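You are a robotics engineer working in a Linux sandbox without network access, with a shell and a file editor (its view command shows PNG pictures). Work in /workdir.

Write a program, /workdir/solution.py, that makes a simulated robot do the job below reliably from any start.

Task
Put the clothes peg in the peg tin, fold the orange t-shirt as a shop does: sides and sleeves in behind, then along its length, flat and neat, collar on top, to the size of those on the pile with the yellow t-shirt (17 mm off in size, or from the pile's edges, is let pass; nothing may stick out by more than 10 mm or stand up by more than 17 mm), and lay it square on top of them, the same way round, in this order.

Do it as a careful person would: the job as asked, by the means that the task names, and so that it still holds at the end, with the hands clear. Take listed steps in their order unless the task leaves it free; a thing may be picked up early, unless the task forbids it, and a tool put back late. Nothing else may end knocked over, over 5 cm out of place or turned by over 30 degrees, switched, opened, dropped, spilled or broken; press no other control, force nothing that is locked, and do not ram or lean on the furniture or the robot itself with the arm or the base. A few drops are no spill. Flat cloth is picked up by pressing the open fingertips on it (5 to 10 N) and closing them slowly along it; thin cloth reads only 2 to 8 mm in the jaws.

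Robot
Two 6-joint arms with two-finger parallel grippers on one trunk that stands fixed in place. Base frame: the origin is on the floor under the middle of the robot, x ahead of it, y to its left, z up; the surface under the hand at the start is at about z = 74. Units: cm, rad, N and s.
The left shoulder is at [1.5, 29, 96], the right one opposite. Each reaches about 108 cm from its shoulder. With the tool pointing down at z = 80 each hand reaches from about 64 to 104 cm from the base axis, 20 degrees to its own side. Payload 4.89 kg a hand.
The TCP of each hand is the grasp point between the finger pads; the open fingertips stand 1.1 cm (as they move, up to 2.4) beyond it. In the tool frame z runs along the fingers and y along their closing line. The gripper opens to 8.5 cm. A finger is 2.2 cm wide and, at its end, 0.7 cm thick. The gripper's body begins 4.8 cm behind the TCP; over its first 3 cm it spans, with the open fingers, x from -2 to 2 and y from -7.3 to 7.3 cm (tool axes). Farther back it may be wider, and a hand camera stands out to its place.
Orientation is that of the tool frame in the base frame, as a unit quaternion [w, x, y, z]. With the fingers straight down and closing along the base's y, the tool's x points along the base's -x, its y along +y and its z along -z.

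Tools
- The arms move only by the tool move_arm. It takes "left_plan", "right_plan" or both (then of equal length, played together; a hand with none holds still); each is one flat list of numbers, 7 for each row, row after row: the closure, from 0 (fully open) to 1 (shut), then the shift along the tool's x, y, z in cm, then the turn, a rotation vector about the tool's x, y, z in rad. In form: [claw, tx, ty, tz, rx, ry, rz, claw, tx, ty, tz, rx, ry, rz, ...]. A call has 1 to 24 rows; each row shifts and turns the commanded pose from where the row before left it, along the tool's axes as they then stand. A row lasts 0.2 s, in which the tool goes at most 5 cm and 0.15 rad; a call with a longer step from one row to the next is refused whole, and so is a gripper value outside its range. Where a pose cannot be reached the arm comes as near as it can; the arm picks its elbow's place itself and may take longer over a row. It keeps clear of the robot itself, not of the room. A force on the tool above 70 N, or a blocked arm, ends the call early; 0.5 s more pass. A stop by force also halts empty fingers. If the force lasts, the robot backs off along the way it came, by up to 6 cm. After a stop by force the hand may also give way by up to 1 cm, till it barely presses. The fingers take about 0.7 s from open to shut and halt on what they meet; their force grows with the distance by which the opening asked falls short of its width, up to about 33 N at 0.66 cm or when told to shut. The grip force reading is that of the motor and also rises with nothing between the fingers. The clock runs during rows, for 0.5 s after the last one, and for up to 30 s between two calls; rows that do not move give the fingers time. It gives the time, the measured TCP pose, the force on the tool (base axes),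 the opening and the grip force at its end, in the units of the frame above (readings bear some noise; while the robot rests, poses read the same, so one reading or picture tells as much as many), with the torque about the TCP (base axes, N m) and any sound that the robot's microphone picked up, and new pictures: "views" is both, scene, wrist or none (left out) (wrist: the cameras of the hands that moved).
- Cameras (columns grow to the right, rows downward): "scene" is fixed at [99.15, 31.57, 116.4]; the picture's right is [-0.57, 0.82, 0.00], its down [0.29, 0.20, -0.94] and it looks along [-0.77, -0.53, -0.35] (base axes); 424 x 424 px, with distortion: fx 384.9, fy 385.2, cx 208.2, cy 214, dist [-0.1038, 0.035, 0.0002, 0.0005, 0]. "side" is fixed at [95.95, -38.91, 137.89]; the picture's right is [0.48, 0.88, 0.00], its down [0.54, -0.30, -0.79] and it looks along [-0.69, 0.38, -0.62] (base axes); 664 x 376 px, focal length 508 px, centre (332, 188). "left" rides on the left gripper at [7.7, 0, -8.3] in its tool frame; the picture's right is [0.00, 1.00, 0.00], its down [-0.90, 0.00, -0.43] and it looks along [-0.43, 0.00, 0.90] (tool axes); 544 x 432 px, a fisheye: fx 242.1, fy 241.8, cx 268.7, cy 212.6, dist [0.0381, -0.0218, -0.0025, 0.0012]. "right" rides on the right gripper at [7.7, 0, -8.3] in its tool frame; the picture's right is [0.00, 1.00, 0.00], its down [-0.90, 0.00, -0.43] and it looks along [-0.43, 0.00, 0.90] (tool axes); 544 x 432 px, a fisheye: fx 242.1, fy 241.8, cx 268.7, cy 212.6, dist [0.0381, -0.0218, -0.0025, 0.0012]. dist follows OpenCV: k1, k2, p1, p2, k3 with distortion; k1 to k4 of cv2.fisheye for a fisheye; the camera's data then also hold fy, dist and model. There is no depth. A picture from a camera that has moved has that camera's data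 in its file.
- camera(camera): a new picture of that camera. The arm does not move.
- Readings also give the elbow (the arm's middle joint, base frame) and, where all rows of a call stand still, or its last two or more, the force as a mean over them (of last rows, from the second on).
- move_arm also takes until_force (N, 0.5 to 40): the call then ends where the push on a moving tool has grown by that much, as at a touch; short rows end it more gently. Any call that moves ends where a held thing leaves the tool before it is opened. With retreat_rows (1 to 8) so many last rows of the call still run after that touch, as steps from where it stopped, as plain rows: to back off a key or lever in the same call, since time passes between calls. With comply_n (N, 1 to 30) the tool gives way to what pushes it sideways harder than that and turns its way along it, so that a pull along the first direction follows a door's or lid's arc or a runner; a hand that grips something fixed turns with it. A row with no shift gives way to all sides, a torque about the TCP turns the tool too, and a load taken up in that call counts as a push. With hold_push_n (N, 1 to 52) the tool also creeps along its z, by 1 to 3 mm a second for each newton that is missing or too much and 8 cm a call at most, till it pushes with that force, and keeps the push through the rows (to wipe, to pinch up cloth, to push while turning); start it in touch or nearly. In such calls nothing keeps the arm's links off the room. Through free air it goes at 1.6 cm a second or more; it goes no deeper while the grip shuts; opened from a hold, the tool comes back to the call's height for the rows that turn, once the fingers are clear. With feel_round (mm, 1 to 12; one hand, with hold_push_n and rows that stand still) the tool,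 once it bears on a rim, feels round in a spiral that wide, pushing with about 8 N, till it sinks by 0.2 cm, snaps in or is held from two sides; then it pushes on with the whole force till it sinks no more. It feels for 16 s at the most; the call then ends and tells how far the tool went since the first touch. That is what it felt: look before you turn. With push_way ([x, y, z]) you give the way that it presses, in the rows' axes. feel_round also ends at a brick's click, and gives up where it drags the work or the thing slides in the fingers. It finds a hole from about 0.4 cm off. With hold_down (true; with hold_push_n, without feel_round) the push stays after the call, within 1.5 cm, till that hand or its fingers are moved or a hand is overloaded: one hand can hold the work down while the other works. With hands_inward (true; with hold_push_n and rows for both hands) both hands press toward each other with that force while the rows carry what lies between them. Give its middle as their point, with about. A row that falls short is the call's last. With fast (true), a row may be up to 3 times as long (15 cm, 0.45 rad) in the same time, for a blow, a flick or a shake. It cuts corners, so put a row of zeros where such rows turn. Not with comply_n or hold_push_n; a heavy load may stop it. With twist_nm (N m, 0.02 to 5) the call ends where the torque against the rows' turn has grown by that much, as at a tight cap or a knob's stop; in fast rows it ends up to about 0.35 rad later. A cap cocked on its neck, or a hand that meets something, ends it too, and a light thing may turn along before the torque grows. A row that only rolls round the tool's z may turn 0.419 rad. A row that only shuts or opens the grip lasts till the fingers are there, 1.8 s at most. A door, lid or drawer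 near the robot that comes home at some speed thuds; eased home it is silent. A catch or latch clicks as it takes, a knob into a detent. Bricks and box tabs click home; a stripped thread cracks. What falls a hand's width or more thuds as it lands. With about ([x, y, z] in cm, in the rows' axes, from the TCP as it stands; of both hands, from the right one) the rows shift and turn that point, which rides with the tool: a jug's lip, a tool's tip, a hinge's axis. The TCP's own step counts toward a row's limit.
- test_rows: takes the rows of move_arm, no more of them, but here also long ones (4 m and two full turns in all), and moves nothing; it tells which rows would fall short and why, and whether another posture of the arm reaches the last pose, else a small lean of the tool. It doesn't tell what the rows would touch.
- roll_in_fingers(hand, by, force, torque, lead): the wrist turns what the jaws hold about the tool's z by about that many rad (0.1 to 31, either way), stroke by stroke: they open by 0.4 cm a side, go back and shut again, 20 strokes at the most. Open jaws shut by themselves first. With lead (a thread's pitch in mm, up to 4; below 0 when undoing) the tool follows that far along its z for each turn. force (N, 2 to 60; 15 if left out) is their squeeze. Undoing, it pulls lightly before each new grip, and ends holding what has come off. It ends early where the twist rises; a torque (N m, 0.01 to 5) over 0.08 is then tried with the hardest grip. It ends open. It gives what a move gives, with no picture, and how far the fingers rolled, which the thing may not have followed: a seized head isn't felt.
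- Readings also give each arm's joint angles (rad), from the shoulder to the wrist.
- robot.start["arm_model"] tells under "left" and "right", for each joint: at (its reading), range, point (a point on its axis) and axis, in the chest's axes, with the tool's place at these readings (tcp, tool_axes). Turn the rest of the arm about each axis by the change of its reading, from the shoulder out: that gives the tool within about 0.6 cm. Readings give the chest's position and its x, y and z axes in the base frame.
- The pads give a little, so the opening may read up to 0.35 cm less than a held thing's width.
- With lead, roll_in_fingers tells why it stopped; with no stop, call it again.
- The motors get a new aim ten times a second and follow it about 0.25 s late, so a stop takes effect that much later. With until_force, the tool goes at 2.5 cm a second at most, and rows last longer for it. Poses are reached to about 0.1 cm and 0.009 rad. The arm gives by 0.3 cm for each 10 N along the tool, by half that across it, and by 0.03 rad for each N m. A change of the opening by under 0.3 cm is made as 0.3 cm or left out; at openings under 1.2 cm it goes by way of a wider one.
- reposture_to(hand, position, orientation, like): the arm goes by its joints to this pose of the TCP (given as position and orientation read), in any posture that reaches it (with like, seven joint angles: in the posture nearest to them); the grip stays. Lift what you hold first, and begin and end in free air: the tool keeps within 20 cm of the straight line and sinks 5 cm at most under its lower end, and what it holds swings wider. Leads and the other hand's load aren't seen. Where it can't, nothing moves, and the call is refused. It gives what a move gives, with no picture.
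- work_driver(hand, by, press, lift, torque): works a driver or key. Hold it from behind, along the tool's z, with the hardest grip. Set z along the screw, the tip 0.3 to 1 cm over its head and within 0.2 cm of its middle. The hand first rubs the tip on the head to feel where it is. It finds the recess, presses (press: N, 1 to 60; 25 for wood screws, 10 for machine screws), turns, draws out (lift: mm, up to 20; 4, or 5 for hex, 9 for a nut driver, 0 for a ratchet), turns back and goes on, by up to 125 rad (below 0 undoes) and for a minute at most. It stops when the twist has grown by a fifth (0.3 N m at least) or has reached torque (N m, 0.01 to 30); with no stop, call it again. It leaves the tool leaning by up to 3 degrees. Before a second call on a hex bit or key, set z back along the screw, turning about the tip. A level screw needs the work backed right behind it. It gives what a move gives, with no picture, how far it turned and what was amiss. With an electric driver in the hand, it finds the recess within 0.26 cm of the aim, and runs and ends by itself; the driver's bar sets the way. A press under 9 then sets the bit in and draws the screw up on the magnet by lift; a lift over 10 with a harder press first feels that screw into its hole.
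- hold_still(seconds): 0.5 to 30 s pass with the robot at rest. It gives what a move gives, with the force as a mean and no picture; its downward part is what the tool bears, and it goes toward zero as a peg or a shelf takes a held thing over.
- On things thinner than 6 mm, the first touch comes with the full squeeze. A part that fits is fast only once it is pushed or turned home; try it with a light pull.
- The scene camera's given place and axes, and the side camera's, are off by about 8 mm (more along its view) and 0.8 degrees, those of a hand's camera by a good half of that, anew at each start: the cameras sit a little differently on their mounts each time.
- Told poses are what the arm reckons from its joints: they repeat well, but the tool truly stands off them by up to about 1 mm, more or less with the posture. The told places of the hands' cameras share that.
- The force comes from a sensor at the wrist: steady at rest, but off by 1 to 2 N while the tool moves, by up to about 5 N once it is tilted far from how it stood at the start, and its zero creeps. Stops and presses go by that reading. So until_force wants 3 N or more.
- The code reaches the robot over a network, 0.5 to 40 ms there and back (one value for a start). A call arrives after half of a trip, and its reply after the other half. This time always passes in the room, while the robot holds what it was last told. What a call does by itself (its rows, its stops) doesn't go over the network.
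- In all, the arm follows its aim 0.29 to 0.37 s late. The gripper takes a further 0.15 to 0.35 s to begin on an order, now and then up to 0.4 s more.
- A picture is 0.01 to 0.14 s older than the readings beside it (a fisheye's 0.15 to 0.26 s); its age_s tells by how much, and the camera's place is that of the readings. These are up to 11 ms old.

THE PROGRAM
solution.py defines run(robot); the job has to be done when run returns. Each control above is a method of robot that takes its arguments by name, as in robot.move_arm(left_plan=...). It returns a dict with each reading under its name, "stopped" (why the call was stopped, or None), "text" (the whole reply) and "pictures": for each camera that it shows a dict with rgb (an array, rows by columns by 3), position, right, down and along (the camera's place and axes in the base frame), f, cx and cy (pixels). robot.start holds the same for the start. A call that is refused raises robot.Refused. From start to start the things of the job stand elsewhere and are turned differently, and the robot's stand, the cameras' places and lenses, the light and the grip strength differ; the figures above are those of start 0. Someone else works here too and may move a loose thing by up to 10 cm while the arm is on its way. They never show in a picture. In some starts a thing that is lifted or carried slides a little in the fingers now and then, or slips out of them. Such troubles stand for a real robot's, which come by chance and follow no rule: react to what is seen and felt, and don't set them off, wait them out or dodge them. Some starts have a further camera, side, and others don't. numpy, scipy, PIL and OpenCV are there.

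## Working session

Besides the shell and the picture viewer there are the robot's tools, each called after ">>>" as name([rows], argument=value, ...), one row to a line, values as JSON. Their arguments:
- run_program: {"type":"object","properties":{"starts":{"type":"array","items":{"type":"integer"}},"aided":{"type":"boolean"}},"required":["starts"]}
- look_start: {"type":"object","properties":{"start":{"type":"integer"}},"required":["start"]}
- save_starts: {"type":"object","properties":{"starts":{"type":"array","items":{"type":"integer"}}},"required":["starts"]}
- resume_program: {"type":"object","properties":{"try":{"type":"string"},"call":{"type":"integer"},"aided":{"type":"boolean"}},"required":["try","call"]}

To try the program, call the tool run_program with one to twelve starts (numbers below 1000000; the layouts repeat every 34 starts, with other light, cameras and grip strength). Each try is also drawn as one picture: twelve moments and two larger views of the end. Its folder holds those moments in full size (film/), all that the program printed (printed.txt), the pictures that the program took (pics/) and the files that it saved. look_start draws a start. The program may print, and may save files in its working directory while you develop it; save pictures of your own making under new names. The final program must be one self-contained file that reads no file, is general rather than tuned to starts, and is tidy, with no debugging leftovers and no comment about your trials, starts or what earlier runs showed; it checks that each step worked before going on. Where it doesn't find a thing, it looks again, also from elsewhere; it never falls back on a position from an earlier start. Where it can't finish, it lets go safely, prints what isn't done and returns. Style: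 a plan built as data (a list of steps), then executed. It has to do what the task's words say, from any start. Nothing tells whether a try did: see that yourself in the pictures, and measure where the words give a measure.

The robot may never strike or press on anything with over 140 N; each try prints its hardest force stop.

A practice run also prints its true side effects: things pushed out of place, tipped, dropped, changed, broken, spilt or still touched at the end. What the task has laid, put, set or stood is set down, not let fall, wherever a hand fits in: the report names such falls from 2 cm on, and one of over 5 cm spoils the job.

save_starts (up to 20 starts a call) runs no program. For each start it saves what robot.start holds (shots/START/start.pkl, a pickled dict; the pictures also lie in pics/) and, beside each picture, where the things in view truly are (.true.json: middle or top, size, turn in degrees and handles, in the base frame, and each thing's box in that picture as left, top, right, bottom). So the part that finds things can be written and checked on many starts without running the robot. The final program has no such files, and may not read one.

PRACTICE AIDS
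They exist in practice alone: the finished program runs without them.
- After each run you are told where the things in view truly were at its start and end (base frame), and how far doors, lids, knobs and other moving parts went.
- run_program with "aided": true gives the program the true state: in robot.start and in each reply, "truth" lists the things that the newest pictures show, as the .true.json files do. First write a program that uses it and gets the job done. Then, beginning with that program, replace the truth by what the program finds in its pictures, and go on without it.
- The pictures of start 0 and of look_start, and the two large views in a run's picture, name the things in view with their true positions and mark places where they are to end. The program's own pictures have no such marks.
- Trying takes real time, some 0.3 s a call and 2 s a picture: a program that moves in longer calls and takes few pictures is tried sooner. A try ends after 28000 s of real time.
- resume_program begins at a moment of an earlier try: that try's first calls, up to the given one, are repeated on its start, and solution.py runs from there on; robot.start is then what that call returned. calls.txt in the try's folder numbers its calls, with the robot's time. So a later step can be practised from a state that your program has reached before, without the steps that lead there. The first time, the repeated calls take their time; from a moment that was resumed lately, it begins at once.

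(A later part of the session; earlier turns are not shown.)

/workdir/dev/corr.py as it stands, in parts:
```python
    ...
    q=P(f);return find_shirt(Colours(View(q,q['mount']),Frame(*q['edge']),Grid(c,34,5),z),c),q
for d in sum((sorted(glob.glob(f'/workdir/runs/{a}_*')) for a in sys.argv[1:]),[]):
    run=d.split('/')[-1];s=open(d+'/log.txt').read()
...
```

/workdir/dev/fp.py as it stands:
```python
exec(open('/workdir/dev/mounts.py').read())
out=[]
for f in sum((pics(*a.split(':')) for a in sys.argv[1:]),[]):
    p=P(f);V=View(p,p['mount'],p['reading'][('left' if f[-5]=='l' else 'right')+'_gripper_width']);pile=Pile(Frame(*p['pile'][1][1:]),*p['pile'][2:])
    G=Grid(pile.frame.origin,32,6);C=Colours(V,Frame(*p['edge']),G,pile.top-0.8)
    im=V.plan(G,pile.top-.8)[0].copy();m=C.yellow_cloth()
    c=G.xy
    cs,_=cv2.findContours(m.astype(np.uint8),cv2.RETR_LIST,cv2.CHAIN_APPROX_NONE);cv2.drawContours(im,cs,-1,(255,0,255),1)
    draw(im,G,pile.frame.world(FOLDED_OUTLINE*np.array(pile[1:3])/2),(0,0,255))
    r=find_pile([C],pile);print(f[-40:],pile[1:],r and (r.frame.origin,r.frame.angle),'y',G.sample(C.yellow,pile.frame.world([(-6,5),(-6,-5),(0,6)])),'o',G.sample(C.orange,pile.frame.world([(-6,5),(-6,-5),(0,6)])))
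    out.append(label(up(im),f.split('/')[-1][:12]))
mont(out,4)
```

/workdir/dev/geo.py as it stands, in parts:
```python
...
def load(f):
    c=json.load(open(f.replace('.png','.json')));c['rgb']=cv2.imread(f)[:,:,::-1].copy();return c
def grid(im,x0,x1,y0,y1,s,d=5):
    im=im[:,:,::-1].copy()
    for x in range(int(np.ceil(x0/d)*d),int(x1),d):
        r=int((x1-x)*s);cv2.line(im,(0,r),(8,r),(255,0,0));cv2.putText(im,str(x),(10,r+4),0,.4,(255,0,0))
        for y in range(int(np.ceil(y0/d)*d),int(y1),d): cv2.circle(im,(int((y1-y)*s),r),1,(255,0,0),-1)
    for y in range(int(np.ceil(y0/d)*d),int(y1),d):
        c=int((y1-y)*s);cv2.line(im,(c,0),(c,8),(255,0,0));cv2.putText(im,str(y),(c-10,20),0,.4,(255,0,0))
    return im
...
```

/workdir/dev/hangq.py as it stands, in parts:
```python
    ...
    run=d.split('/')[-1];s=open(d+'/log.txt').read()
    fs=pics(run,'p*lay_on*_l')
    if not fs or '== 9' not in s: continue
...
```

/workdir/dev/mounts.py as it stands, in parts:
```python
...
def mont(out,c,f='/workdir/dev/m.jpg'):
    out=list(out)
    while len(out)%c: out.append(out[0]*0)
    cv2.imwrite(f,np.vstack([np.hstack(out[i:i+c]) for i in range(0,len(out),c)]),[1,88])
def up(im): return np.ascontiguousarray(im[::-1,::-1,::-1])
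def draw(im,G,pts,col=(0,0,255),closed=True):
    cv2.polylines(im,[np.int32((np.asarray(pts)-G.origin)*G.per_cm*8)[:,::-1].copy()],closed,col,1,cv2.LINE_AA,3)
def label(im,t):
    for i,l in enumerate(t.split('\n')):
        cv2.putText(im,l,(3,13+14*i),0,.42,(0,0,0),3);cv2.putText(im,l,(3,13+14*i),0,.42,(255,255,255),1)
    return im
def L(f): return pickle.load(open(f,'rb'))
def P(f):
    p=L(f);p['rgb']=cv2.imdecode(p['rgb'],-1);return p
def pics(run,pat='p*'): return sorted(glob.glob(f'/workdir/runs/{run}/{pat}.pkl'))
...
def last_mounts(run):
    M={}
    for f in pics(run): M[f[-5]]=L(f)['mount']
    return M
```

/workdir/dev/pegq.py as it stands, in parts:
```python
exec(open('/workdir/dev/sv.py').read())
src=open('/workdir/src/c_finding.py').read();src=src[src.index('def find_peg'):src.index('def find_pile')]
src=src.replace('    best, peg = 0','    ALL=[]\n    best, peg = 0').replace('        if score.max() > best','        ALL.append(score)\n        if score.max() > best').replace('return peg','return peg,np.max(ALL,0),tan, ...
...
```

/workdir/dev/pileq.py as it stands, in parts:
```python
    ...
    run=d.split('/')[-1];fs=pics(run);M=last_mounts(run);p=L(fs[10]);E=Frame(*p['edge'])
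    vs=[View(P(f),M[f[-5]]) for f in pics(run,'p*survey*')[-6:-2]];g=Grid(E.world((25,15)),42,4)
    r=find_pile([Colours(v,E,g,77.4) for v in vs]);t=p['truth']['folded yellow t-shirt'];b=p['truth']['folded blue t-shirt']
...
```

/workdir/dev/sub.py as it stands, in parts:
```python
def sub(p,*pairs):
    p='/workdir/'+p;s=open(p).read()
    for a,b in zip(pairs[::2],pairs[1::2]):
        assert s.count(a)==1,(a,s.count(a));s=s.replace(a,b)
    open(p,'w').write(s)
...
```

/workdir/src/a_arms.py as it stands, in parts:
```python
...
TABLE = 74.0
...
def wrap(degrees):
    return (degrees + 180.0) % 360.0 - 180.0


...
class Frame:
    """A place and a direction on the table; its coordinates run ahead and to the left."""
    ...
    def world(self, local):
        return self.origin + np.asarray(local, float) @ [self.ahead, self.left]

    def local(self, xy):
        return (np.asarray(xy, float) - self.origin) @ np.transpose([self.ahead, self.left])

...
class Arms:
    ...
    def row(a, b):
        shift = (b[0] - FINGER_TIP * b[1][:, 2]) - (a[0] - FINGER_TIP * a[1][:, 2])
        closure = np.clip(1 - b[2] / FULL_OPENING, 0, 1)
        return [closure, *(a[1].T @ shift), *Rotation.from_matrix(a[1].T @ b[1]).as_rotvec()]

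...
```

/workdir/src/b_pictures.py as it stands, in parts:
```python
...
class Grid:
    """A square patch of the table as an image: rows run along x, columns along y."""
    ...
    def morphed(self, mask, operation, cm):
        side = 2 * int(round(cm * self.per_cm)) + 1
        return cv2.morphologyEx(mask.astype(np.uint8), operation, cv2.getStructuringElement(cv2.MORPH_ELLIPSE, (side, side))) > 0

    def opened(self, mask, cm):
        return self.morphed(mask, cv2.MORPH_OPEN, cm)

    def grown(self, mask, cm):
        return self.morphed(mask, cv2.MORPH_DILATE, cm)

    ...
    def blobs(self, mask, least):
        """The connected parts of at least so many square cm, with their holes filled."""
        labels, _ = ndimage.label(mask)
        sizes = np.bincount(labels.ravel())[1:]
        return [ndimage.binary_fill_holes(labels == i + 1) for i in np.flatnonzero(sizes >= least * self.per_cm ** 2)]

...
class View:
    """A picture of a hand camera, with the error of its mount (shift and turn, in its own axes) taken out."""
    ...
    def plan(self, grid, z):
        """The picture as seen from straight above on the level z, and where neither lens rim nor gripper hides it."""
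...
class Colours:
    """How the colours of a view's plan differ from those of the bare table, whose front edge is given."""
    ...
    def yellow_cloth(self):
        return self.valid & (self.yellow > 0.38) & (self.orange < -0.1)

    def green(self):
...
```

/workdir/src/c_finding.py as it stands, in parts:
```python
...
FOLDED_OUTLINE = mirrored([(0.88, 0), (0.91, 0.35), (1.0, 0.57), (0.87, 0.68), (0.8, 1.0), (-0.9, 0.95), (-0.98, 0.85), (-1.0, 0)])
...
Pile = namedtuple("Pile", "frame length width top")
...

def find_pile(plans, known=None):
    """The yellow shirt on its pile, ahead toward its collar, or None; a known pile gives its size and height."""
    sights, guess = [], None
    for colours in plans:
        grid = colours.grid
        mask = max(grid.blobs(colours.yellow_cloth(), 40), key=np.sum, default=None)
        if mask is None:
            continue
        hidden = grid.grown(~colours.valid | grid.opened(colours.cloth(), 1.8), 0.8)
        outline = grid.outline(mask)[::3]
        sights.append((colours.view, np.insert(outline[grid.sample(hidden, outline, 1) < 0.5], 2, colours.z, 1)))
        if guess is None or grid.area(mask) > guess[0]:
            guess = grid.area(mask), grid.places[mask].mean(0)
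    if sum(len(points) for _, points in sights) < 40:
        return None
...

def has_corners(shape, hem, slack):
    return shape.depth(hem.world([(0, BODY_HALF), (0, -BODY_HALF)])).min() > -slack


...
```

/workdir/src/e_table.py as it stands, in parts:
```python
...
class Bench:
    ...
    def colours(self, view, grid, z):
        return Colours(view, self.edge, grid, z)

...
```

View /workdir/dev/m.jpg

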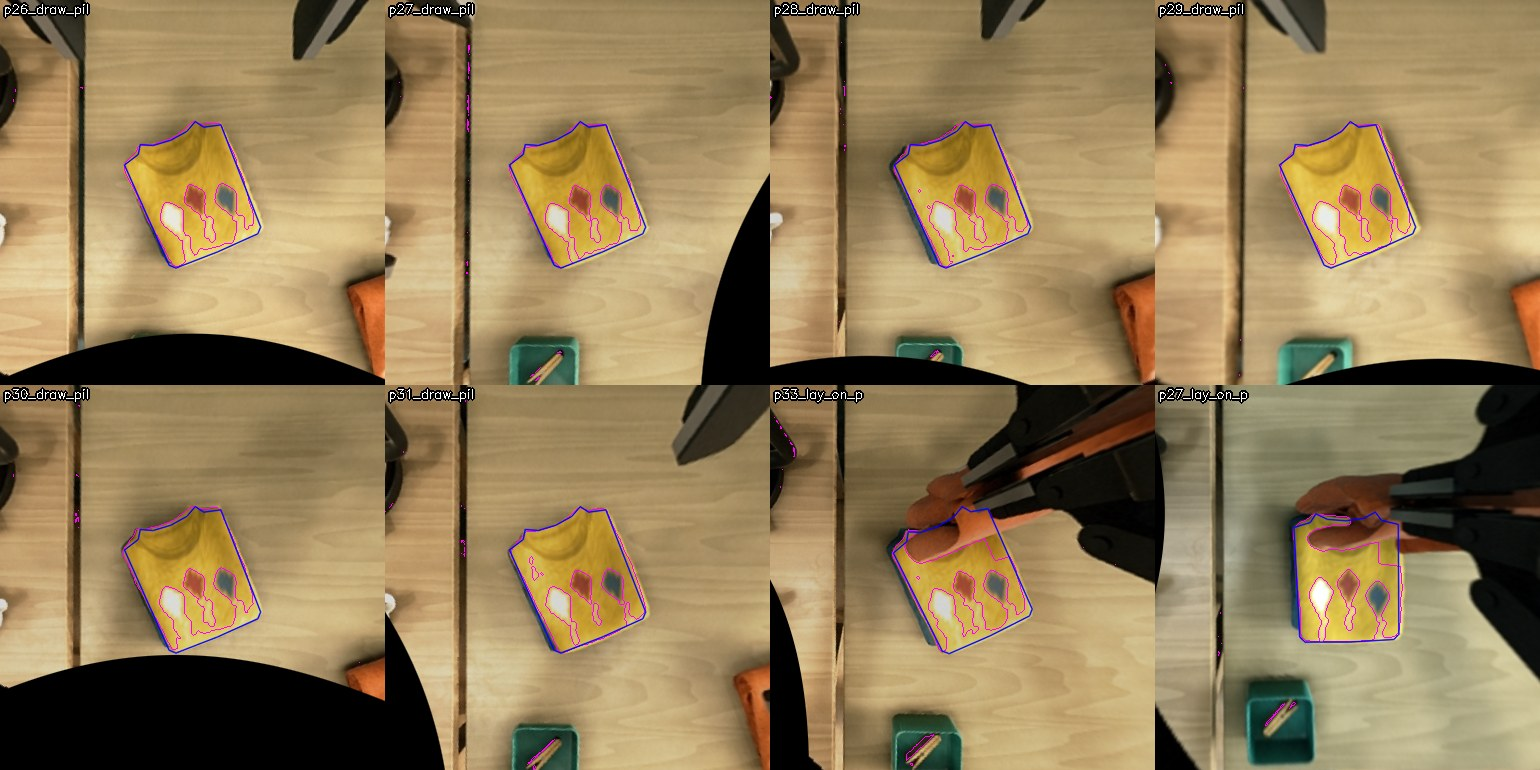

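```bash
cd /workdir && cat dev/sub.py; cp -r src dev/src_old7; python3 - <<'E'
import sys;sys.path.insert(0,'dev')
from sub import *
sub('src/b_pictures.py','''    def grown(self, mask, cm):''','''    def closed(self, mask, cm):
        return self.morphed(mask, cv2.MORPH_CLOSE, cm)

    def grown(self, mask, cm):''')
sub('src/c_finding.py','''        mask = max(grid.blobs(colours.yellow_cloth(), 40), key=np.sum, default=None)
''','''        mask = max(grid.blobs(grid.closed(grid.opened(colours.yellow_cloth(), 0.2), 1.4), 40), key=np.sum, default=None)
''')
E
python3 dev/fp.py '053_start544:p2[6-9]*' '053_start544:p3[013]*' '053_start561:p*lay_on*_l'
cat > dev/fp2.py <<'E'
exec(open('/workdir/dev/mounts.py').read())
new=find_pile
s=open('/workdir/dev/src_old7/c_finding.py').read();i=s.index('def find_pile');j=s.index('def has_corners');exec(s[i:j]);old=find_pile
for d in sum((sorted(glob.glob(f'/workdir/runs/{a}_*')) for a in sys.argv[1:]),[]):
  run=d.split('/')[-1];row=[]
  for f in pics(run,'p*draw_pile*')[:1]+pics(run,'p*lay_on*_l')[:1]:
    p=P(f);V=View(p,p['mount'],p['reading'][('left' if f[-5]=='l' else 'right')+'_gripper_width']);pile=Pile(Frame(*p['pile'][1][1:]),*p['pile'][2:])
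    G=Grid(pile.frame.origin,32,6);C=Colours(V,Frame(*p['edge']),G,pile.top-0.8)
    for fn in(old,new):
        r=fn([C],pile);row.append('      None       ' if r is None else '%5.2f %5.2f %5.1f'%(*pile.frame.local(r.frame.origin),r.frame.angle-pile.frame.angle))
  print(run[-3:],' | '.join(row))
E
python3 dev/fp2.py 052 053
```

```text
def sub(p,*pairs):
    p='/workdir/'+p;s=open(p).read()
    for a,b in zip(pairs[::2],pairs[1::2]):
        assert s.count(a)==1,(a,s.count(a));s=s.replace(a,b)
    open(p,'w').write(s)
def between(p,a,b,new):
    p='/workdir/'+p;s=open(p).read();i=s.index(a);j=s.index(b,i) if b else len(s);open(p,'w').write(s[:i]+new+s[j:])
/runs/053_start544/p26_draw_pile_n_l.pkl (np.float64(21.489637639087018), np.float64(17.4), np.float64(77.8964729473966)) (array([76.86,  3.93]), np.float64(23.91096562757113)) y [0.36 0.25 0.65] o [-0.19 -0.09 -0.28]
/runs/053_start544/p27_draw_pile_n_l.pkl (np.float64(21.489637639087018), np.float64(17.4), np.float64(77.8964729473966)) (array([76.69,  3.89]), np.float64(24.062118160869773)) y [0.3  0.27 0.7 ] o [-0.15 -0.1  -0.29]
/runs/053_start544/p28_draw_pile_n_l.pkl (np.float64(21.489637639087018), np.float64(17.4), np.float64(77.8964729473966)) (array([77.06,  3.75]), np.float64(25.00463472789815)) y [0.23 0.26 0.38] o [-0.19 -0.09 -0.23]
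/runs/053_start544/p29_draw_pile_n_r.pkl (np.float64(21.489637639087018), np.float64(17.4), np.float64(77.8964729473966)) (array([76.63,  3.74]), np.float64(22.998737738928924)) y [0.18 0.31 0.47] o [-0.14 -0.1  -0.24]
/runs/053_start544/p30_draw_pile_n_l.pkl (np.float64(21.489637639087018), np.float64(17.4), np.float64(77.8964729473966)) None y [0.21 0.25 0.65] o [-0.18 -0.1  -0.29]
/runs/053_start544/p31_draw_pile_n_l.pkl (np.float64(21.489637639087018), np.float64(17.4), np.float64(77.8964729473966)) (array([76.55,  3.43]), np.float64(24.759198279506933)) y [0.48 0.32 0.43] o [-0.23 -0.12 -0.25]
/runs/053_start544/p33_lay_on_pile_l.pkl (np.float64(21.488558231682106), np.float64(17.399579929909507), np.float64(77.89579380076795)) (array([78.  ,  3.99]), np.float64(24.084779163660187)) y [-0.    0.2   0.45] o [-0.12 -0.05 -0.23]
/runs/053_start561/p27_lay_on_pile_l.pkl (np.float64(21.535679286197684), np.float64(17.40386680934146), np.float64(77.90536773316641)) (array([74.19,  1.85]), np.float64(2.637993758644967)) y [0.39 0.12 0.66] o [-0.15 -0.06 -0.25]
511  0.32  0.15   0.3 |  0.32  0.14   0.3 |       None        |  0.46 -0.09   0.3
518  0.04  0.14   0.2 |  0.04  0.14   0.2 |  0.33 -0.26   1.1 |  0.24 -0.26   0.7
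519  0.15  0.14   0.7 |  0.17  0.14   0.7 |       None        |  0.30 -0.22   0.3
525  0.35  0.15   0.2 |  0.35  0.14   0.2 |       None        |  0.45  0.03   1.2
526  0.13  0.32   0.2 |  0.13  0.33   0.2 |       None        |  0.67 -0.38   0.6
527  0.45  0.15   0.3 |  0.45  0.15   0.3 |       None        |  0.26 -0.13  -0.1
529  0.16  0.72   5.4 |  0.15  0.73   5.4 |  0.35 -0.16   1.0 |  0.25 -0.17   0.5
531 
535  0.33  0.06   0.1 |  0.34  0.06   0.2 |       None        |  0.49 -0.42   1.8
538  0.24  0.00   0.2 |  0.24  0.00   0.2 |       None        |  0.57 -0.04   0.7
539  0.34  0.26   1.3 |  0.34  0.25   1.3 |       None        |  0.18 -0.17   0.2
542  0.12  0.24  -0.7 |  0.12  0.25  -0.7 |       None        |  2.71 -0.34  -0.6
544       None        |  0.46  0.00   1.3 |       None        |  1.50 -0.10  -1.0
546  0.29  0.02   0.1 |  0.27  0.03   0.1 |  0.43 -0.14   0.8 |  0.32 -0.14   0.6
549 
550  0.05  0.04  -0.1 |  0.05  0.04   0.1 |  0.02 -0.05   0.4 | -0.09 -0.19   0.8
556 
559  0.42  0.24   0.3 |  0.43  0.24   0.3 |  0.46  0.38   0.8 |  0.37  0.24   1.0
561  0.30 -0.05  -0.0 |  0.30 -0.05  -0.0 |       None        |  0.09 -0.24   0.9
563 
565  0.14 -0.24   1.2 |  0.14 -0.24   1.2 |       None        |  0.90 -0.18   2.0
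568  0.22  0.09   0.4 |  0.23  0.09   0.4 |  0.37 -0.29   0.7 |  0.28 -0.30   0.1
569  0.12  0.08   0.4 |  0.12  0.08   0.3 |  0.24 -0.32   0.9 |  0.13 -0.32   0.5
573 
```

```bash
cd /workdir && cat > dev/fp3.py <<'E'
exec(open('/workdir/dev/mounts.py').read())
out=[];o2=[]
for f in sum((pics(*a.split(':'))[:1] for a in sys.argv[1:]),[]):
    p=P(f);V=View(p,p['mount'],p['reading'][('left' if f[-5]=='l' else 'right')+'_gripper_width']);pile=Pile(Frame(*p['pile'][1][1:]),*p['pile'][2:])
    G=Grid(pile.frame.origin,19,8);C=Colours(V,Frame(*p['edge']),G,pile.top-0.8)
    im=V.plan(G,pile.top-.8)[0].copy()
    r=find_pile([C],pile)
    if r: draw(im,G,r.frame.world(FOLDED_OUTLINE*np.array(pile[1:3])/2),(0,0,255))
    y=cv2.applyColorMap(np.uint8(np.clip(C.yellow*255/0.8,0,255)*C.valid),cv2.COLORMAP_JET)[:,:,::-1].copy()
    out.append(label(up(im),f.split('/')[-2][-3:]+f.split('/')[-1][:12]));o2.append(up(y))
mont(out+o2,len(out))
E
python3 dev/fp3.py '053_start544:p30*' '053_start544:p33*' '052_start542:p*lay_on*_l' '053_start565:p*lay_on*_l' '052_start526:p*lay_on*_l'
```

```text
(no output)
```

View /workdir/dev/m.jpg

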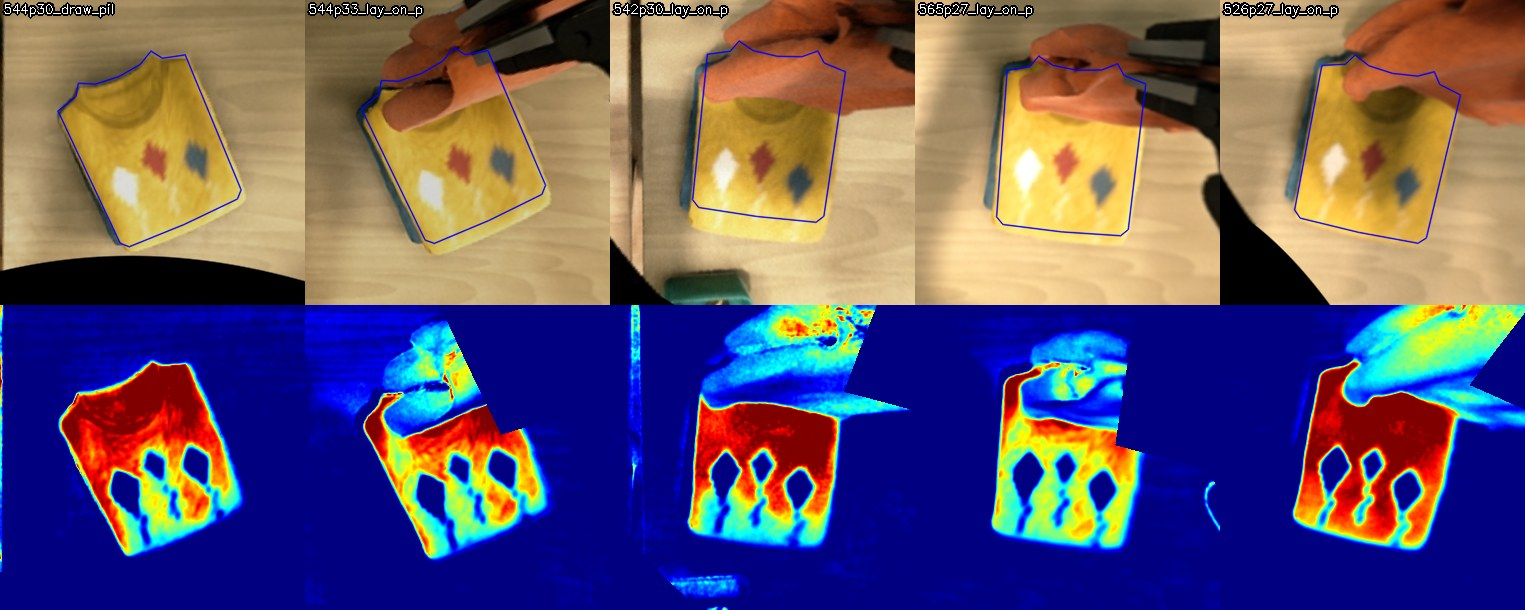

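```bash
cd /workdir && python3 - <<'E'
import sys;sys.path.insert(0,'dev')
from sub import *
sub('src/b_pictures.py','''        return self.valid & (self.yellow > 0.38) & (self.orange < -0.1)
''','''        """All that is yellow, with what glare pales next to it."""
        strong = self.grid.opened(self.valid & (self.yellow > 0.38) & (self.orange < -0.1), 0.3)
        nearby = ndimage.maximum_filter(self.yellow, int(1.6 * self.grid.per_cm))
        faint = self.valid & (self.yellow > np.clip(0.5 * nearby, 0.17, 0.38)) & (self.orange < -0.05)
        return self.grid.opened(faint & self.grid.grown(strong, 5), 0.2)
''')
sub('src/c_finding.py','grid.closed(grid.opened(colours.yellow_cloth(), 0.2), 1.4)','grid.closed(colours.yellow_cloth(), 1.2)')
E
ls shots | head -50 | tr '\n' ' '; ls shots/0 shots/0/pics 2>/dev/null; python3 - <<'E'
import json,glob
f=sorted(glob.glob('/workdir/shots/1/**/*.true.json',recursive=True));print(f)
print(json.dumps(json.load(open(f[0])))[:2500])
E
```

```text
0 1 10 11 12 13 14 15 16 17 18 19 2 20 21 22 23 24 25 26 27 28 29 3 30 31 32 33 4 5 6 7 8 9 shots/0:
pics
start.pkl

shots/0/pics:
000_left.json
000_left.png
000_left.true.json
000_right.json
000_right.png
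000_right.true.json
000_scene.json
000_scene.png
000_scene.true.json
000_side.json
000_side.png
000_side.true.json
['/workdir/shots/1/pics/000_left.true.json', '/workdir/shots/1/pics/000_right.true.json', '/workdir/shots/1/pics/000_scene.true.json', '/workdir/shots/1/pics/000_side.true.json']
{"time_s": 0.0, "things": [{"name": "clothes peg", "centre": [36.3, 7.1, 74.8], "size": [7.6, 1.8, 1.6], "yaw": -117.0, "tilt": 0, "foot_top_z": [74.0, 75.6], "box": [81, 3, 139, 50]}, {"name": "peg tin", "top": [37.7, 25.9, 74.4], "size": [10.4, 10.4], "yaw": -91.0}, {"name": "orange t-shirt", "centre": [52.2, -10.3, 77.2], "corners": [[43.3, -3.4, 74.4], [54.5, -22.9, 74.8], [61.0, -16.6, 74.2], [47.2, 0.8, 74.3]], "top_z": 85.1, "own_corners": [[44.3, -9.2, 74.1], [51.6, -9.9, 74.1], [55.1, -21.0, 74.1], [48.3, -1.7, 74.1]], "lies_open": 0.21, "neck": [59.9, -14.2, 74.5], "box": [3, 63, 96, 185]}, {"name": "mug", "centre": [60.0, 48.0, 80.7], "size": [11.6, 7.8, 9.5], "yaw": -70.0, "tilt": 0, "foot_top_z": [76.0, 85.5], "handles": [[61.8, 43.0, 81.5]], "box": [341, 130, 436, 205]}, {"name": "kettle switch", "centre": [74.3, 47.3, 79.8], "handles": [[73.9, 47.0, 80.2]], "moves": "turns", "axis": [0.5, -0.87, 0.0], "pivot": [77.7, 49.2, 79.8], "now": 0.0, "shut_open": [0.0, 14.0], "box": [347, 242, 367, 258]}, {"name": "kettle lid", "centre": [84.1, 52.5, 97.5], "handles": [[84.0, 54.1, 99.8]], "moves": "turns", "axis": [1.0, 0.0, 0.0], "pivot": [84.0, 46.6, 97.5], "now": -0.0, "shut_open": [0.0, 82.0], "box": [404, 356, 433, 392]}, {"name": "folded yellow t-shirt", "centre": [60.9, 12.7, 77.1], "size": [18.9, 22.9, 2.1], "yaw": -62.0, "tilt": 0, "foot_top_z": [76.1, 78.2], "box": [74, 74, 220, 237]}, {"name": "folded blue t-shirt", "centre": [61.5, 13.2, 75.0], "size": [18.9, 22.9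, 2.1], "yaw": -64.0, "tilt": 0, "foot_top_z": [73.8, 76.2], "box": [139, 77, 226, 232]}, {"name": "kettle", "centre": [84.0, 49.7, 87.4], "size": [21.9, 15.6, 19.6], "yaw": -90.0, "tilt": 0, "foot_top_z": [77.6, 97.2], "handles": [[84.0, 40.3, 88.9]], "box": [303, 246, 469, 388]}, {"name": "peg tin", "centre": [37.7, 25.9, 76.0], "size": [11.0, 11.0, 4.0], "yaw": -91.0, "tilt": 0, "foot_top_z": [74.0, 78.0], "box": [159, -32, 261, 53]}, {"name": "mug", "centre": [60.0, 64.0, 80.7], "size": [11.6, 7.8, 9.5], "yaw": -120.0, "tilt": 0, "foot_top_z": [76.0, 85.5], "handles": [[57.3, 59.4, 81.5]], "box": [434, 149, 503, 215]}, {"name": "kettle base", "centre": [84.0, 52.8, 77.1], "size": [17.9, 17.9, 2.3], "yaw": -90.0, "tilt": 0, "foot_top_z": [76.0, 78.3], "box": [324, 241, 415, 314]}]}
```

```bash
cd /workdir && cat > dev/fp4.py <<'E'
exec(open('/workdir/dev/mounts.py').read());import json
def truth(L):
    T={}
    for f in glob.glob(f'/workdir/shots/{L}/pics/*.true.json'):
        for t in json.load(open(f))['things']:
            if 'centre' in t: T[t['name']]=t
    return T
new=find_pile;newy=Colours.yellow_cloth
s=open('/workdir/dev/src_old7/c_finding.py').read();i=s.index('def find_pile');j=s.index('def has_corners');exec(s[i:j]);old=find_pile
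oldy=lambda self:self.valid & (self.yellow > 0.38) & (self.orange < -0.1)
R=[]
for d in sum((sorted(glob.glob(f'/workdir/runs/{a}_*')) for a in sys.argv[1:]),[]):
  run=d.split('/')[-1];row=[];T=truth(int(run[9:])%34);t=T['folded yellow t-shirt'];F=Frame(t['centre'][:2],t['yaw']+90);b=[v for k,v in T.items() if k.startswith('folded') and 'yellow' not in k]
  fs=pics(run,'p*draw_pile*')[:1]+pics(run,'p*lay_on*_l')[:1]
  if len(fs)<2: continue
  M=last_mounts(run);p0=L(fs[0]);E=Frame(*p0['edge']);SV=[View(P(f),M[f[-5]]) for f in pics(run,'p*survey*')[2:6]]
  r_=[]
  for fn,y in((old,oldy),(new,newy)):
    Colours.yellow_cloth=y
    pile=fn([Colours(v,E,Grid(E.world((25,15)),42,4),TABLE+3.4) for v in SV]);rs=[pile]
    pile=pile or Pile(Frame(*p0['pile'][1][1:]),*p0['pile'][2:])
    for f in fs:
      p=P(f);V=View(p,p['mount'],p['reading'][('left' if f[-5]=='l' else 'right')+'_gripper_width'])
      rs.append(fn([Colours(V,E,Grid(pile.frame.origin,32,6),pile.top-0.8)],pile))
    for r in rs:
      v=[np.nan]*3 if r is None else [*F.local(r.frame.origin),wrap(r.frame.angle-F.angle)];r_+=v;row.append('%5.2f %5.2f %4.1f'%tuple(v))
    row.append('%.1f %.1f %.1f'%pile[1:])
  R.append(r_);print(run[-3:],'|'.join(row),Frame(F.origin,F.angle).local(np.array(b[0]['centre'][:2])).round(1))
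print(np.nanmedian(R,0).reshape(-1,3));print(np.nanmedian(np.abs(R-np.nanmedian(R,0)),0).reshape(-1,3)*1.48)
E
time python3 dev/fp4.py 052 053
```

```text
511 -0.39 -0.10  1.1|-0.07  0.06  1.4|  nan   nan  nan|21.6 17.7 77.9|-0.40 -0.10  0.8|-0.08  0.05  1.3| 0.27 -0.06  1.7|21.6 17.8 77.9 [0.8 0.2]
518 -0.06 -0.05  0.5|-0.02  0.09  0.7| 0.31 -0.18  1.5|21.7 18.0 77.9|-0.05 -0.04  0.2|-0.01  0.08  0.4| 0.22 -0.21  0.1|21.7 18.1 77.9 [1.2 0.8]
519 -0.09 -0.14  0.0| 0.06 -0.00  0.8|  nan   nan  nan|21.5 17.8 77.9|-0.11 -0.15  0.2| 0.09  0.01  0.7| 0.34 -0.31  0.8|21.7 18.0 77.9 [0.9 0.2]
525 -0.38 -0.17  0.9|-0.03 -0.02  1.2|  nan   nan  nan|21.7 17.4 77.9|-0.31 -0.18  0.9| 0.02  0.03  0.8|-7.97 -3.51  1.8|21.9 17.8 77.9 [1.3 1. ]Traceback (most recent call last):
  File "/workdir/dev/fp4.py", line 13, in <module>
    run=d.split('/')[-1];row=[];T=truth(int(run[9:])%34);t=T['folded yellow t-shirt'];F=Frame(t['centre'][:2],t['yaw']+90);b=[v for k,v in T.items() if k.startswith('folded') and 'yellow' not in k]
                                                           ~^^^^^^^^^^^^^^^^^^^^^^^^^
KeyError: 'folded yellow t-shirt'

real	0m6.414s
user	0m6.221s
sys	0m0.435s
```

```bash
cd /workdir && sed -i "s/T=truth(int(run\[9:\])%34);/T=truth(int(run[9:])%34)\n  if 'folded yellow t-shirt' not in T or len([k for k in T if k.startswith('folded')])<2: continue\n  /" dev/fp4.py && python3 dev/fp4.py 052 053; sed -i 's/    y=cv2.applyColorMap.*/&\n    cv2.drawContours(y,cv2.findContours(C.yellow_cloth().astype(np.uint8),cv2.RETR_LIST,cv2.CHAIN_APPROX_NONE)[0],-1,(255,255,255),1)/' dev/fp3.py; python3 dev/fp3.py '052_start525:p*lay_on*_l' '053_start544:p33*' '052_start542:p*lay_on*_l' '053_start565:p*lay_on*_l' '052_start526:p*lay_on*_l'
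```

```text
511 -0.39 -0.10  1.1|-0.07  0.06  1.4|  nan   nan  nan|21.6 17.7 77.9|-0.40 -0.10  0.8|-0.08  0.05  1.3| 0.27 -0.06  1.7|21.6 17.8 77.9 [0.8 0.2]
518 -0.06 -0.05  0.5|-0.02  0.09  0.7| 0.31 -0.18  1.5|21.7 18.0 77.9|-0.05 -0.04  0.2|-0.01  0.08  0.4| 0.22 -0.21  0.1|21.7 18.1 77.9 [1.2 0.8]
519 -0.09 -0.14  0.0| 0.06 -0.00  0.8|  nan   nan  nan|21.5 17.8 77.9|-0.11 -0.15  0.2| 0.09  0.01  0.7| 0.34 -0.31  0.8|21.7 18.0 77.9 [0.9 0.2]
525 -0.38 -0.17  0.9|-0.03 -0.02  1.2|  nan   nan  nan|21.7 17.4 77.9|-0.31 -0.18  0.9| 0.02  0.03  0.8|-7.97 -3.51  1.8|21.9 17.8 77.9 [1.3 1. ]
527 -0.42 -0.18  0.4| 0.03 -0.03  0.6|  nan   nan  nan|21.6 17.6 77.9|-0.39 -0.24  0.2| 0.01 -0.02  0.7| 0.28 -0.24  0.3|21.8 17.9 77.9 [1.  0.4]
538 -0.22  0.13  0.4| 0.02  0.14  0.6|  nan   nan  nan|21.8 17.7 77.9|-0.25  0.09  0.2|-0.01  0.14  0.4| 0.47  0.08  1.0|21.8 17.9 77.9 [1.2 0.7]
539 -0.35  0.08  1.6|-0.03  0.34  2.9|  nan   nan  nan|21.6 17.4 77.9|-0.37  0.06  1.3|-0.01  0.33  2.9| 0.12  0.13  2.8|21.8 17.7 77.9 [0.8 0.1]
542   nan   nan  nan|-0.21  0.02  1.9|  nan   nan  nan|21.5 17.4 77.9|-0.31 -0.04  1.8|-0.12  0.09  1.5| 0.06 -0.35  2.0|21.5 18.2 77.9 [ 1.  -0.3]
544   nan   nan  nan|  nan   nan  nan|  nan   nan  nan|21.5 17.4 77.9|-0.12 -0.19  0.5| 0.26  0.05  0.5| 0.56 -0.12  0.9|21.7 17.7 77.9 [1.  0.3]
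546 -0.10  0.08  1.2| 0.18  0.11  1.3| 0.58 -0.02  2.4|21.7 17.8 77.9|-0.08  0.03  0.7| 0.19  0.09  1.3| 0.56 -0.06  1.8|21.8 18.1 77.9 [0.6 0.7]
550  0.12 -0.03  0.6| 0.17  0.01  0.5| 0.18 -0.04  0.9|21.5 17.9 77.8| 0.05 -0.04  0.2| 0.14  0.01  0.6| 0.04 -0.22  0.7|21.7 18.0 77.9 [1.  0.3]
559 -0.21 -0.26  0.3| 0.21 -0.02  0.5|-7.79 -2.82  0.9|21.8 17.4 77.9|-0.15 -0.44  0.0| 0.23  0.00  0.5|-7.96 -3.10  0.4|22.0 17.8 77.9 [1.3 1. ]
561 -0.40  0.13  0.7|-0.10  0.09  0.7|  nan   nan  nan|21.5 17.4 77.9|-0.39 -0.01  0.7|-0.09  0.07  0.6|-0.06 -0.32  1.1|21.7 17.9 77.9 [1.  0.4]
565 -0.18  0.11 -0.6|-0.04 -0.13  0.6|  nan   nan  nan|21.6 17.4 77.9|-0.19 -0.18 -0.1|-0.07 -0.13  0.4| 0.22 -0.36  0.7|21.9 18.2 77.9 [ 1.  -0.3]
568 -0.26  0.00  1.0|-0.04  0.10  1.4| 0.36 -0.20  2.2|21.5 17.8 77.7|-0.30 -0.06  1.1|-0.05  0.09  1.4| 0.21 -0.24  1.2|21.6 17.9 77.9 [ 1. -0.]
[[-0.22 -0.03  0.63]
 [-0.02  0.04  0.73]
 [ 0.31 -0.18  1.52]
 [-0.25 -0.06  0.48]
 [-0.01  0.05  0.66]
 [ 0.22 -0.24  1.05]]
[[0.2  0.16 0.54]
 [0.07 0.08 0.31]
 [0.19 0.22 0.97]
 [0.19 0.14 0.41]
 [0.11 0.06 0.34]
 [0.23 0.18 0.93]]
```

View /workdir/dev/m.jpg

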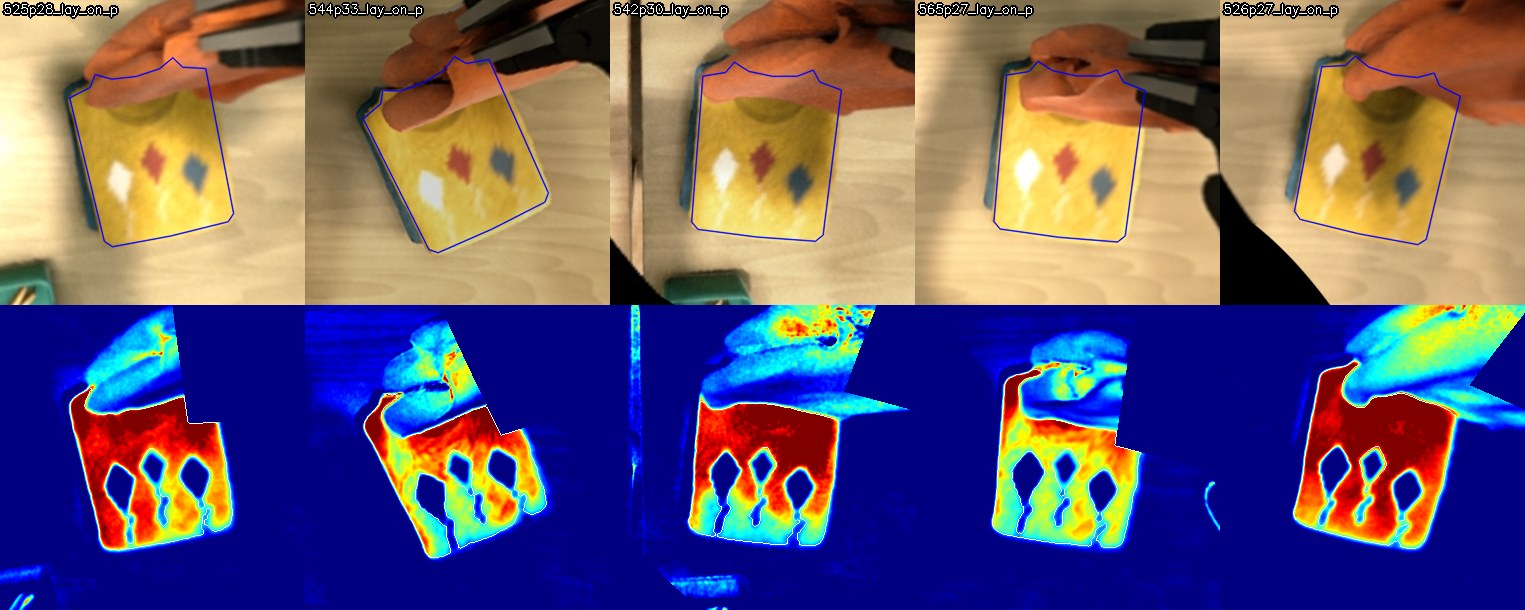

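```bash
cd /workdir; for d in runs/05[0-3]_*; do m=$(grep MEASURE $d/log.txt | head -1); [ -n "$m" ] && echo "${d:5:3}_${d:14} ${m:8}"; done; cat dev/corr.py | head -30
```

```text
050_304 x -11.6..10.7 y -9.6..11.1 size 22.3x20.7 | L [9.6, 10.1, 10.7, 11.0, 10.5] R [8.7, 9.0, 9.5, 9.5, 9.1] back [-11.5, -11.5, -11.4] front [10.7, 10.1]
050_457 x -11.2..10.6 y -10.2..8.5 size 21.8x18.8 | L [8.4, 8.5, 8.2, 8.2, 8.3] R [6.2, 7.7, 8.8, 9.1, 10.0] back [-9.9, -10.8, -8.5] front [10.6, 10.5]
050_473 x -10.7..11.8 y -11.4..10.4 size 22.5x21.8 | L [10.2, 10.2, 9.6, 9.2, 8.8] R [7.9, 9.1, 10.2, 11.2, 10.5] back [-9.6, -10.4, -10.5] front [11.8, 9.7]
051_304 x -11.3..12.4 y -8.8..9.6 size 23.7x18.4 | L [9.2, 9.3, 9.3, 9.4, 8.0] R [7.9, 8.4, 8.6, 8.7, 8.1] back [-10.2, -11.1, -10.9] front [12.1, 12.4]
051_322 x -11.1..11.4 y -9.5..10.0 size 22.5x19.6 | L [9.5, 9.7, 9.9, 9.9, 9.9] R [9.0, 9.3, 9.4, 9.0, 9.0] back [-11.0, -11.0, -10.3] front [10.9, 11.4]
051_332 x -11.5..11.9 y -9.7..9.1 size 23.5x18.8 | L [7.3, 7.6, 8.8, 8.9, 8.7] R [8.1, 8.8, 9.6, 9.7, 9.3] back [-11.2, -11.5, -10.7] front [11.9, 11.8]
051_340 x -12.6..10.2 y -8.3..10.4 size 22.7x18.7 | L [8.9, 9.2, 9.8, 10.1, 10.0] R [8.3, 8.1, 7.8, 7.9, 7.7] back [-12.4, -12.4, -12.1] front [10.0, 10.2]
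051_455 x -12.4..10.9 y -9.2..9.7 size 23.3x18.8 | L [7.9, 8.4, 9.6, 8.8, 8.6] R [8.7, 8.8, 9.0, 8.9, 8.8] back [-12.1, -12.2, -11.7] front [9.9, 10.9]
051_457 x -10.8..11.9 y -9.2..8.8 size 22.7x18.0 | L [6.3, 7.8, 8.7, 7.2, 7.1] R [8.1, 7.9, 4.8, 8.3, 7.0] back [-9.9, -10.7, -10.4] front [11.9, 11.9]
051_459 x -11.5..12.2 y -8.7..8.6 size 23.7x17.3 | L [8.3, 8.4, 8.4, 8.0, 7.0] R [7.3, 8.0, 8.6, 8.5, 8.6] back [-11.1, -11.5, -11.5] front [12.2, 11.9]
051_464 x -10.8..11.8 y -9.6..7.9 size 22.6x17.6 | L [6.9, 7.4, 7.7, 7.7, 7.3] R [8.8, 9.1, 9.3, 9.6, 9.5] back [-10.6, -10.5, -10.4] front [11.3, 11.8]
051_467 x -11.0..11.6 y -8.6..9.3 size 22.6x17.9 | L [7.2, 8.2, 9.0, 9.2, 8.9] R [8.5, 8.6, 8.5, 8.5, 8.1] back [-10.8, -10.5, -10.4] front [10.1, 11.6]
052_511 x -11.0..12.3 y -9.7..9.7 size 23.3x19.4 | L [9.4, 9.7, 9.5, 9.6, 9.4] R [7.2, 7.9, 8.6, 9.6, 9.5] back [-9.9, -10.5, -11.0] front [12.3, 11.7]
052_518 x -11.2..11.1 y -8.8..8.8 size 22.3x17.6 | L [8.7, 8.5, 8.1, 8.8, 6.9] R [8.3, 8.6, 8.7, 8.8, 8.2] back [-11.1, -11.0, -10.6] front [10.9, 11.1]
052_519 x -10.6..11.4 y -9.9..9.8 size 22.0x19.7 | L [9.6, 9.6, 9.6, 9.5, 9.2] R [9.2, 9.4, 9.4, 9.4, 9.8] back [-10.5, -10.5, -10.4] front [11.4, 11.2]
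052_525 x -10.9..12.4 y -11.1..9.1 size 23.3x20.2 | L [9.0, 8.6, 7.9, 8.6, 8.4] R [8.0, 8.8, 9.7, 10.8, 11.0] back [-10.2, -10.8, -10.6] front [12.4, 11.0]
052_526 x -11.8..11.6 y -10.4..9.5 size 23.4x19.9 | L [9.1, 9.5, 9.4, 9.2, 8.9] R [8.7, 9.5, 9.9, 10.2, 10.2] back [-10.6, -11.5, -11.7] front [11.6, 10.9]
052_527 x -11.4..11.6 y -7.7..10.8 size 23.0x18.5 | L [8.9, 9.4, 10.1, 10.8, 10.4] R [7.3, 7.5, 7.4, 7.5, 7.2] back [-11.1, -11.3, -10.2] front [10.8, 11.6]
052_529 x -11.0..12.5 y -8.2..11.5 size 23.5x19.8 | L [10.4, 11.2, 11.1, 11.5, 11.2] R [7.3, 7.4, 7.7, 7.8, 8.0] back [-9.8, -10.5, -10.9] front [12.5, 11.1]
052_535 x -11.1..11.7 y -11.2..9.3 size 22.8x20.6 | L [7.0, 6.8, 8.4, 9.3, 9.2] R [9.4, 9.9, 10.7, 10.9, 11.1] back [-9.7, -10.4, -11.1] front [11.7, 11.2]
052_538 x -11.0..12.1 y -10.1..9.6 size 23.2x19.8 | L [9.0, 9.0, 9.1, 9.6, 9.6] R [8.4, 8.5, 9.2, 10.0, 10.1] back [-10.7, -10.9, -10.5] front [11.9, 12.1]
052_539 x -10.8..12.4 y -9.8..10.5 size 23.2x20.3 | L [9.1, 9.6, 10.0, 10.5, 10.2] R [9.2, 9.4, 9.4, 9.6, 9.7] back [-10.3, -10.5, -10.7] front [12.4, 11.9]
052_542 x -11.4..10.7 y -10.1..9.7 size 22.2x19.8 | L [8.5, 8.9, 9.4, 9.6, 9.5] R [9.2, 9.5, 9.9, 10.0, 10.0] back [-10.8, -11.1, -11.3] front [10.7, 10.3]
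053_544 x -13.2..10.6 y -8.2..11.4 size 23.8x19.6 | L [9.7, 10.4, 11.2, 11.3, 10.4] R [6.3, 6.7, 7.6, 8.1, 7.4] back [-12.1, -13.1, -10.0] front [10.6, 9.1]
053_546 x -11.3..11.4 y -9.4..9.6 size 22.6x18.9 | L [8.0, 7.7, 8.1, 9.3, 9.5] R [9.0, 9.2, 9.3, 9.2, 8.1] back [-10.7, -11.1, -11.0] front [11.1, 11.4]
053_550 x -11.3..11.1 y -10.2..10.6 size 22.4x20.8 | L [9.0, 9.3, 9.7, 10.5, 10.0] R [8.5, 9.1, 9.5, 9.9, 10.1] back [-11.3, -11.0, -11.2] front [11.1, 11.1]
053_559 x -12.3..10.4 y -9.0..9.3 size 22.7x18.3 | L [8.6, 9.3, 8.9, 8.2, 7.7] R [8.1, 8.5, 8.8, 8.9, 8.6] back [-11.5, -12.1, -12.1] front [10.4, 9.9]
053_561 x -12.2..11.4 y -11.2..9.0 size 23.6x20.3 | L [8.6, 8.8, 8.9, 9.0, 8.7] R [8.4, 9.3, 10.1, 10.9, 11.2] back [-10.8, -11.6, -12.2] front [11.4, 10.6]
053_565 x -11.5..12.0 y -9.3..9.5 size 23.5x18.8 | L [9.3, 9.1, 8.7, 9.4, 7.4] R [8.7, 8.8, 9.0, 9.1, 9.1] back [-10.2, -11.3, -11.1] front [12.0, 11.5]
053_568 x -11.3..10.9 y -9.7..9.9 size 22.2x19.6 | L [8.9, 9.1, 9.3, 9.7, 9.7] R [6.9, 7.5, 8.8, 9.5, 9.6] back [-11.3, -11.0, -10.8] front [10.3, 10.9]
053_569 x -12.3..10.7 y -8.9..10.7 size 23.0x19.6 | L [8.7, 9.3, 10.1, 10.6, 9.7] R [8.8, 8.8, 8.8, 8.6, 8.2] back [-12.2, -12.2, -11.6] front [10.1, 10.7]
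exec(open('/workdir/dev/mounts.py').read());import re
rows=[]
def shape(f,c,z):
    q=P(f);return find_shirt(Colours(View(q,q['mount']),Frame(*q['edge']),Grid(c,34,5),z),c),q
for d in sum((sorted(glob.glob(f'/workdir/runs/{a}_*')) for a in sys.argv[1:]),[]):
    run=d.split('/')[-1];s=open(d+'/log.txt').read()
    if '== 9' not in s: continue
    after=re.findall(r'pic (p\d+__[rl])\n',s.split('== 9')[-1])
    if not after: continue
    g=lambda i:f"{d}/"+re.findall(r'pic (p\d+_\S*_r)\n',s.rsplit(f'== {i} ',1)[0])[-1]+'.pkl'
    A=Frame(*L(g(5))['axis']);c=A.world((20,0))
    sh,_=shape(g(3),c,74.4);l=A.local(sh.outline);reach=[(w*l[:,1]).max() for w in(1,-1)];nk=A.local(L(g(3))['truth']['orange t-shirt']['neck'][:2])
    sh,_=shape(g(5),c,74.4);l=A.local(sh.outline);reach2=[(w*l[:,1]).max() for w in(1,-1)]
    sh,q=shape(g(7),c,75);l=A.local(sh.outline);st=[(w*l[l[:,0]<12,1]).max() for w in(1,-1)];nk2=A.local(q['truth']['orange t-shirt']['neck'][:2])
    F=Frame(*L(f'{d}/{after[0]}.pkl')['pile'][1][1:]);sh,q=shape(f'{d}/{after[0]}.pkl',F.origin,79.4);l=F.local(sh.outline);fin=[(w*l[:,1]).max() for w in(1,-1)];nk3=F.local(q['truth']['orange t-shirt']['neck'][:2])
    H=half_widths(sh,F,[-8,-3,2,6])
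    print(run[:3],run[9:],'reach',np.round(reach,1),np.round(reach2,1),'strip',np.round(st,1),'neck',nk[1].round(1),nk2[1].round(1),nk3[1].round(1),'final',np.round(fin,1),f'w {sum(fin):.1f} (+{sum(fin)-sum(st):.1f})','W',H.sum(1).round(1),'mid',((H[:,0]-H[:,1])/2).round(1))
```

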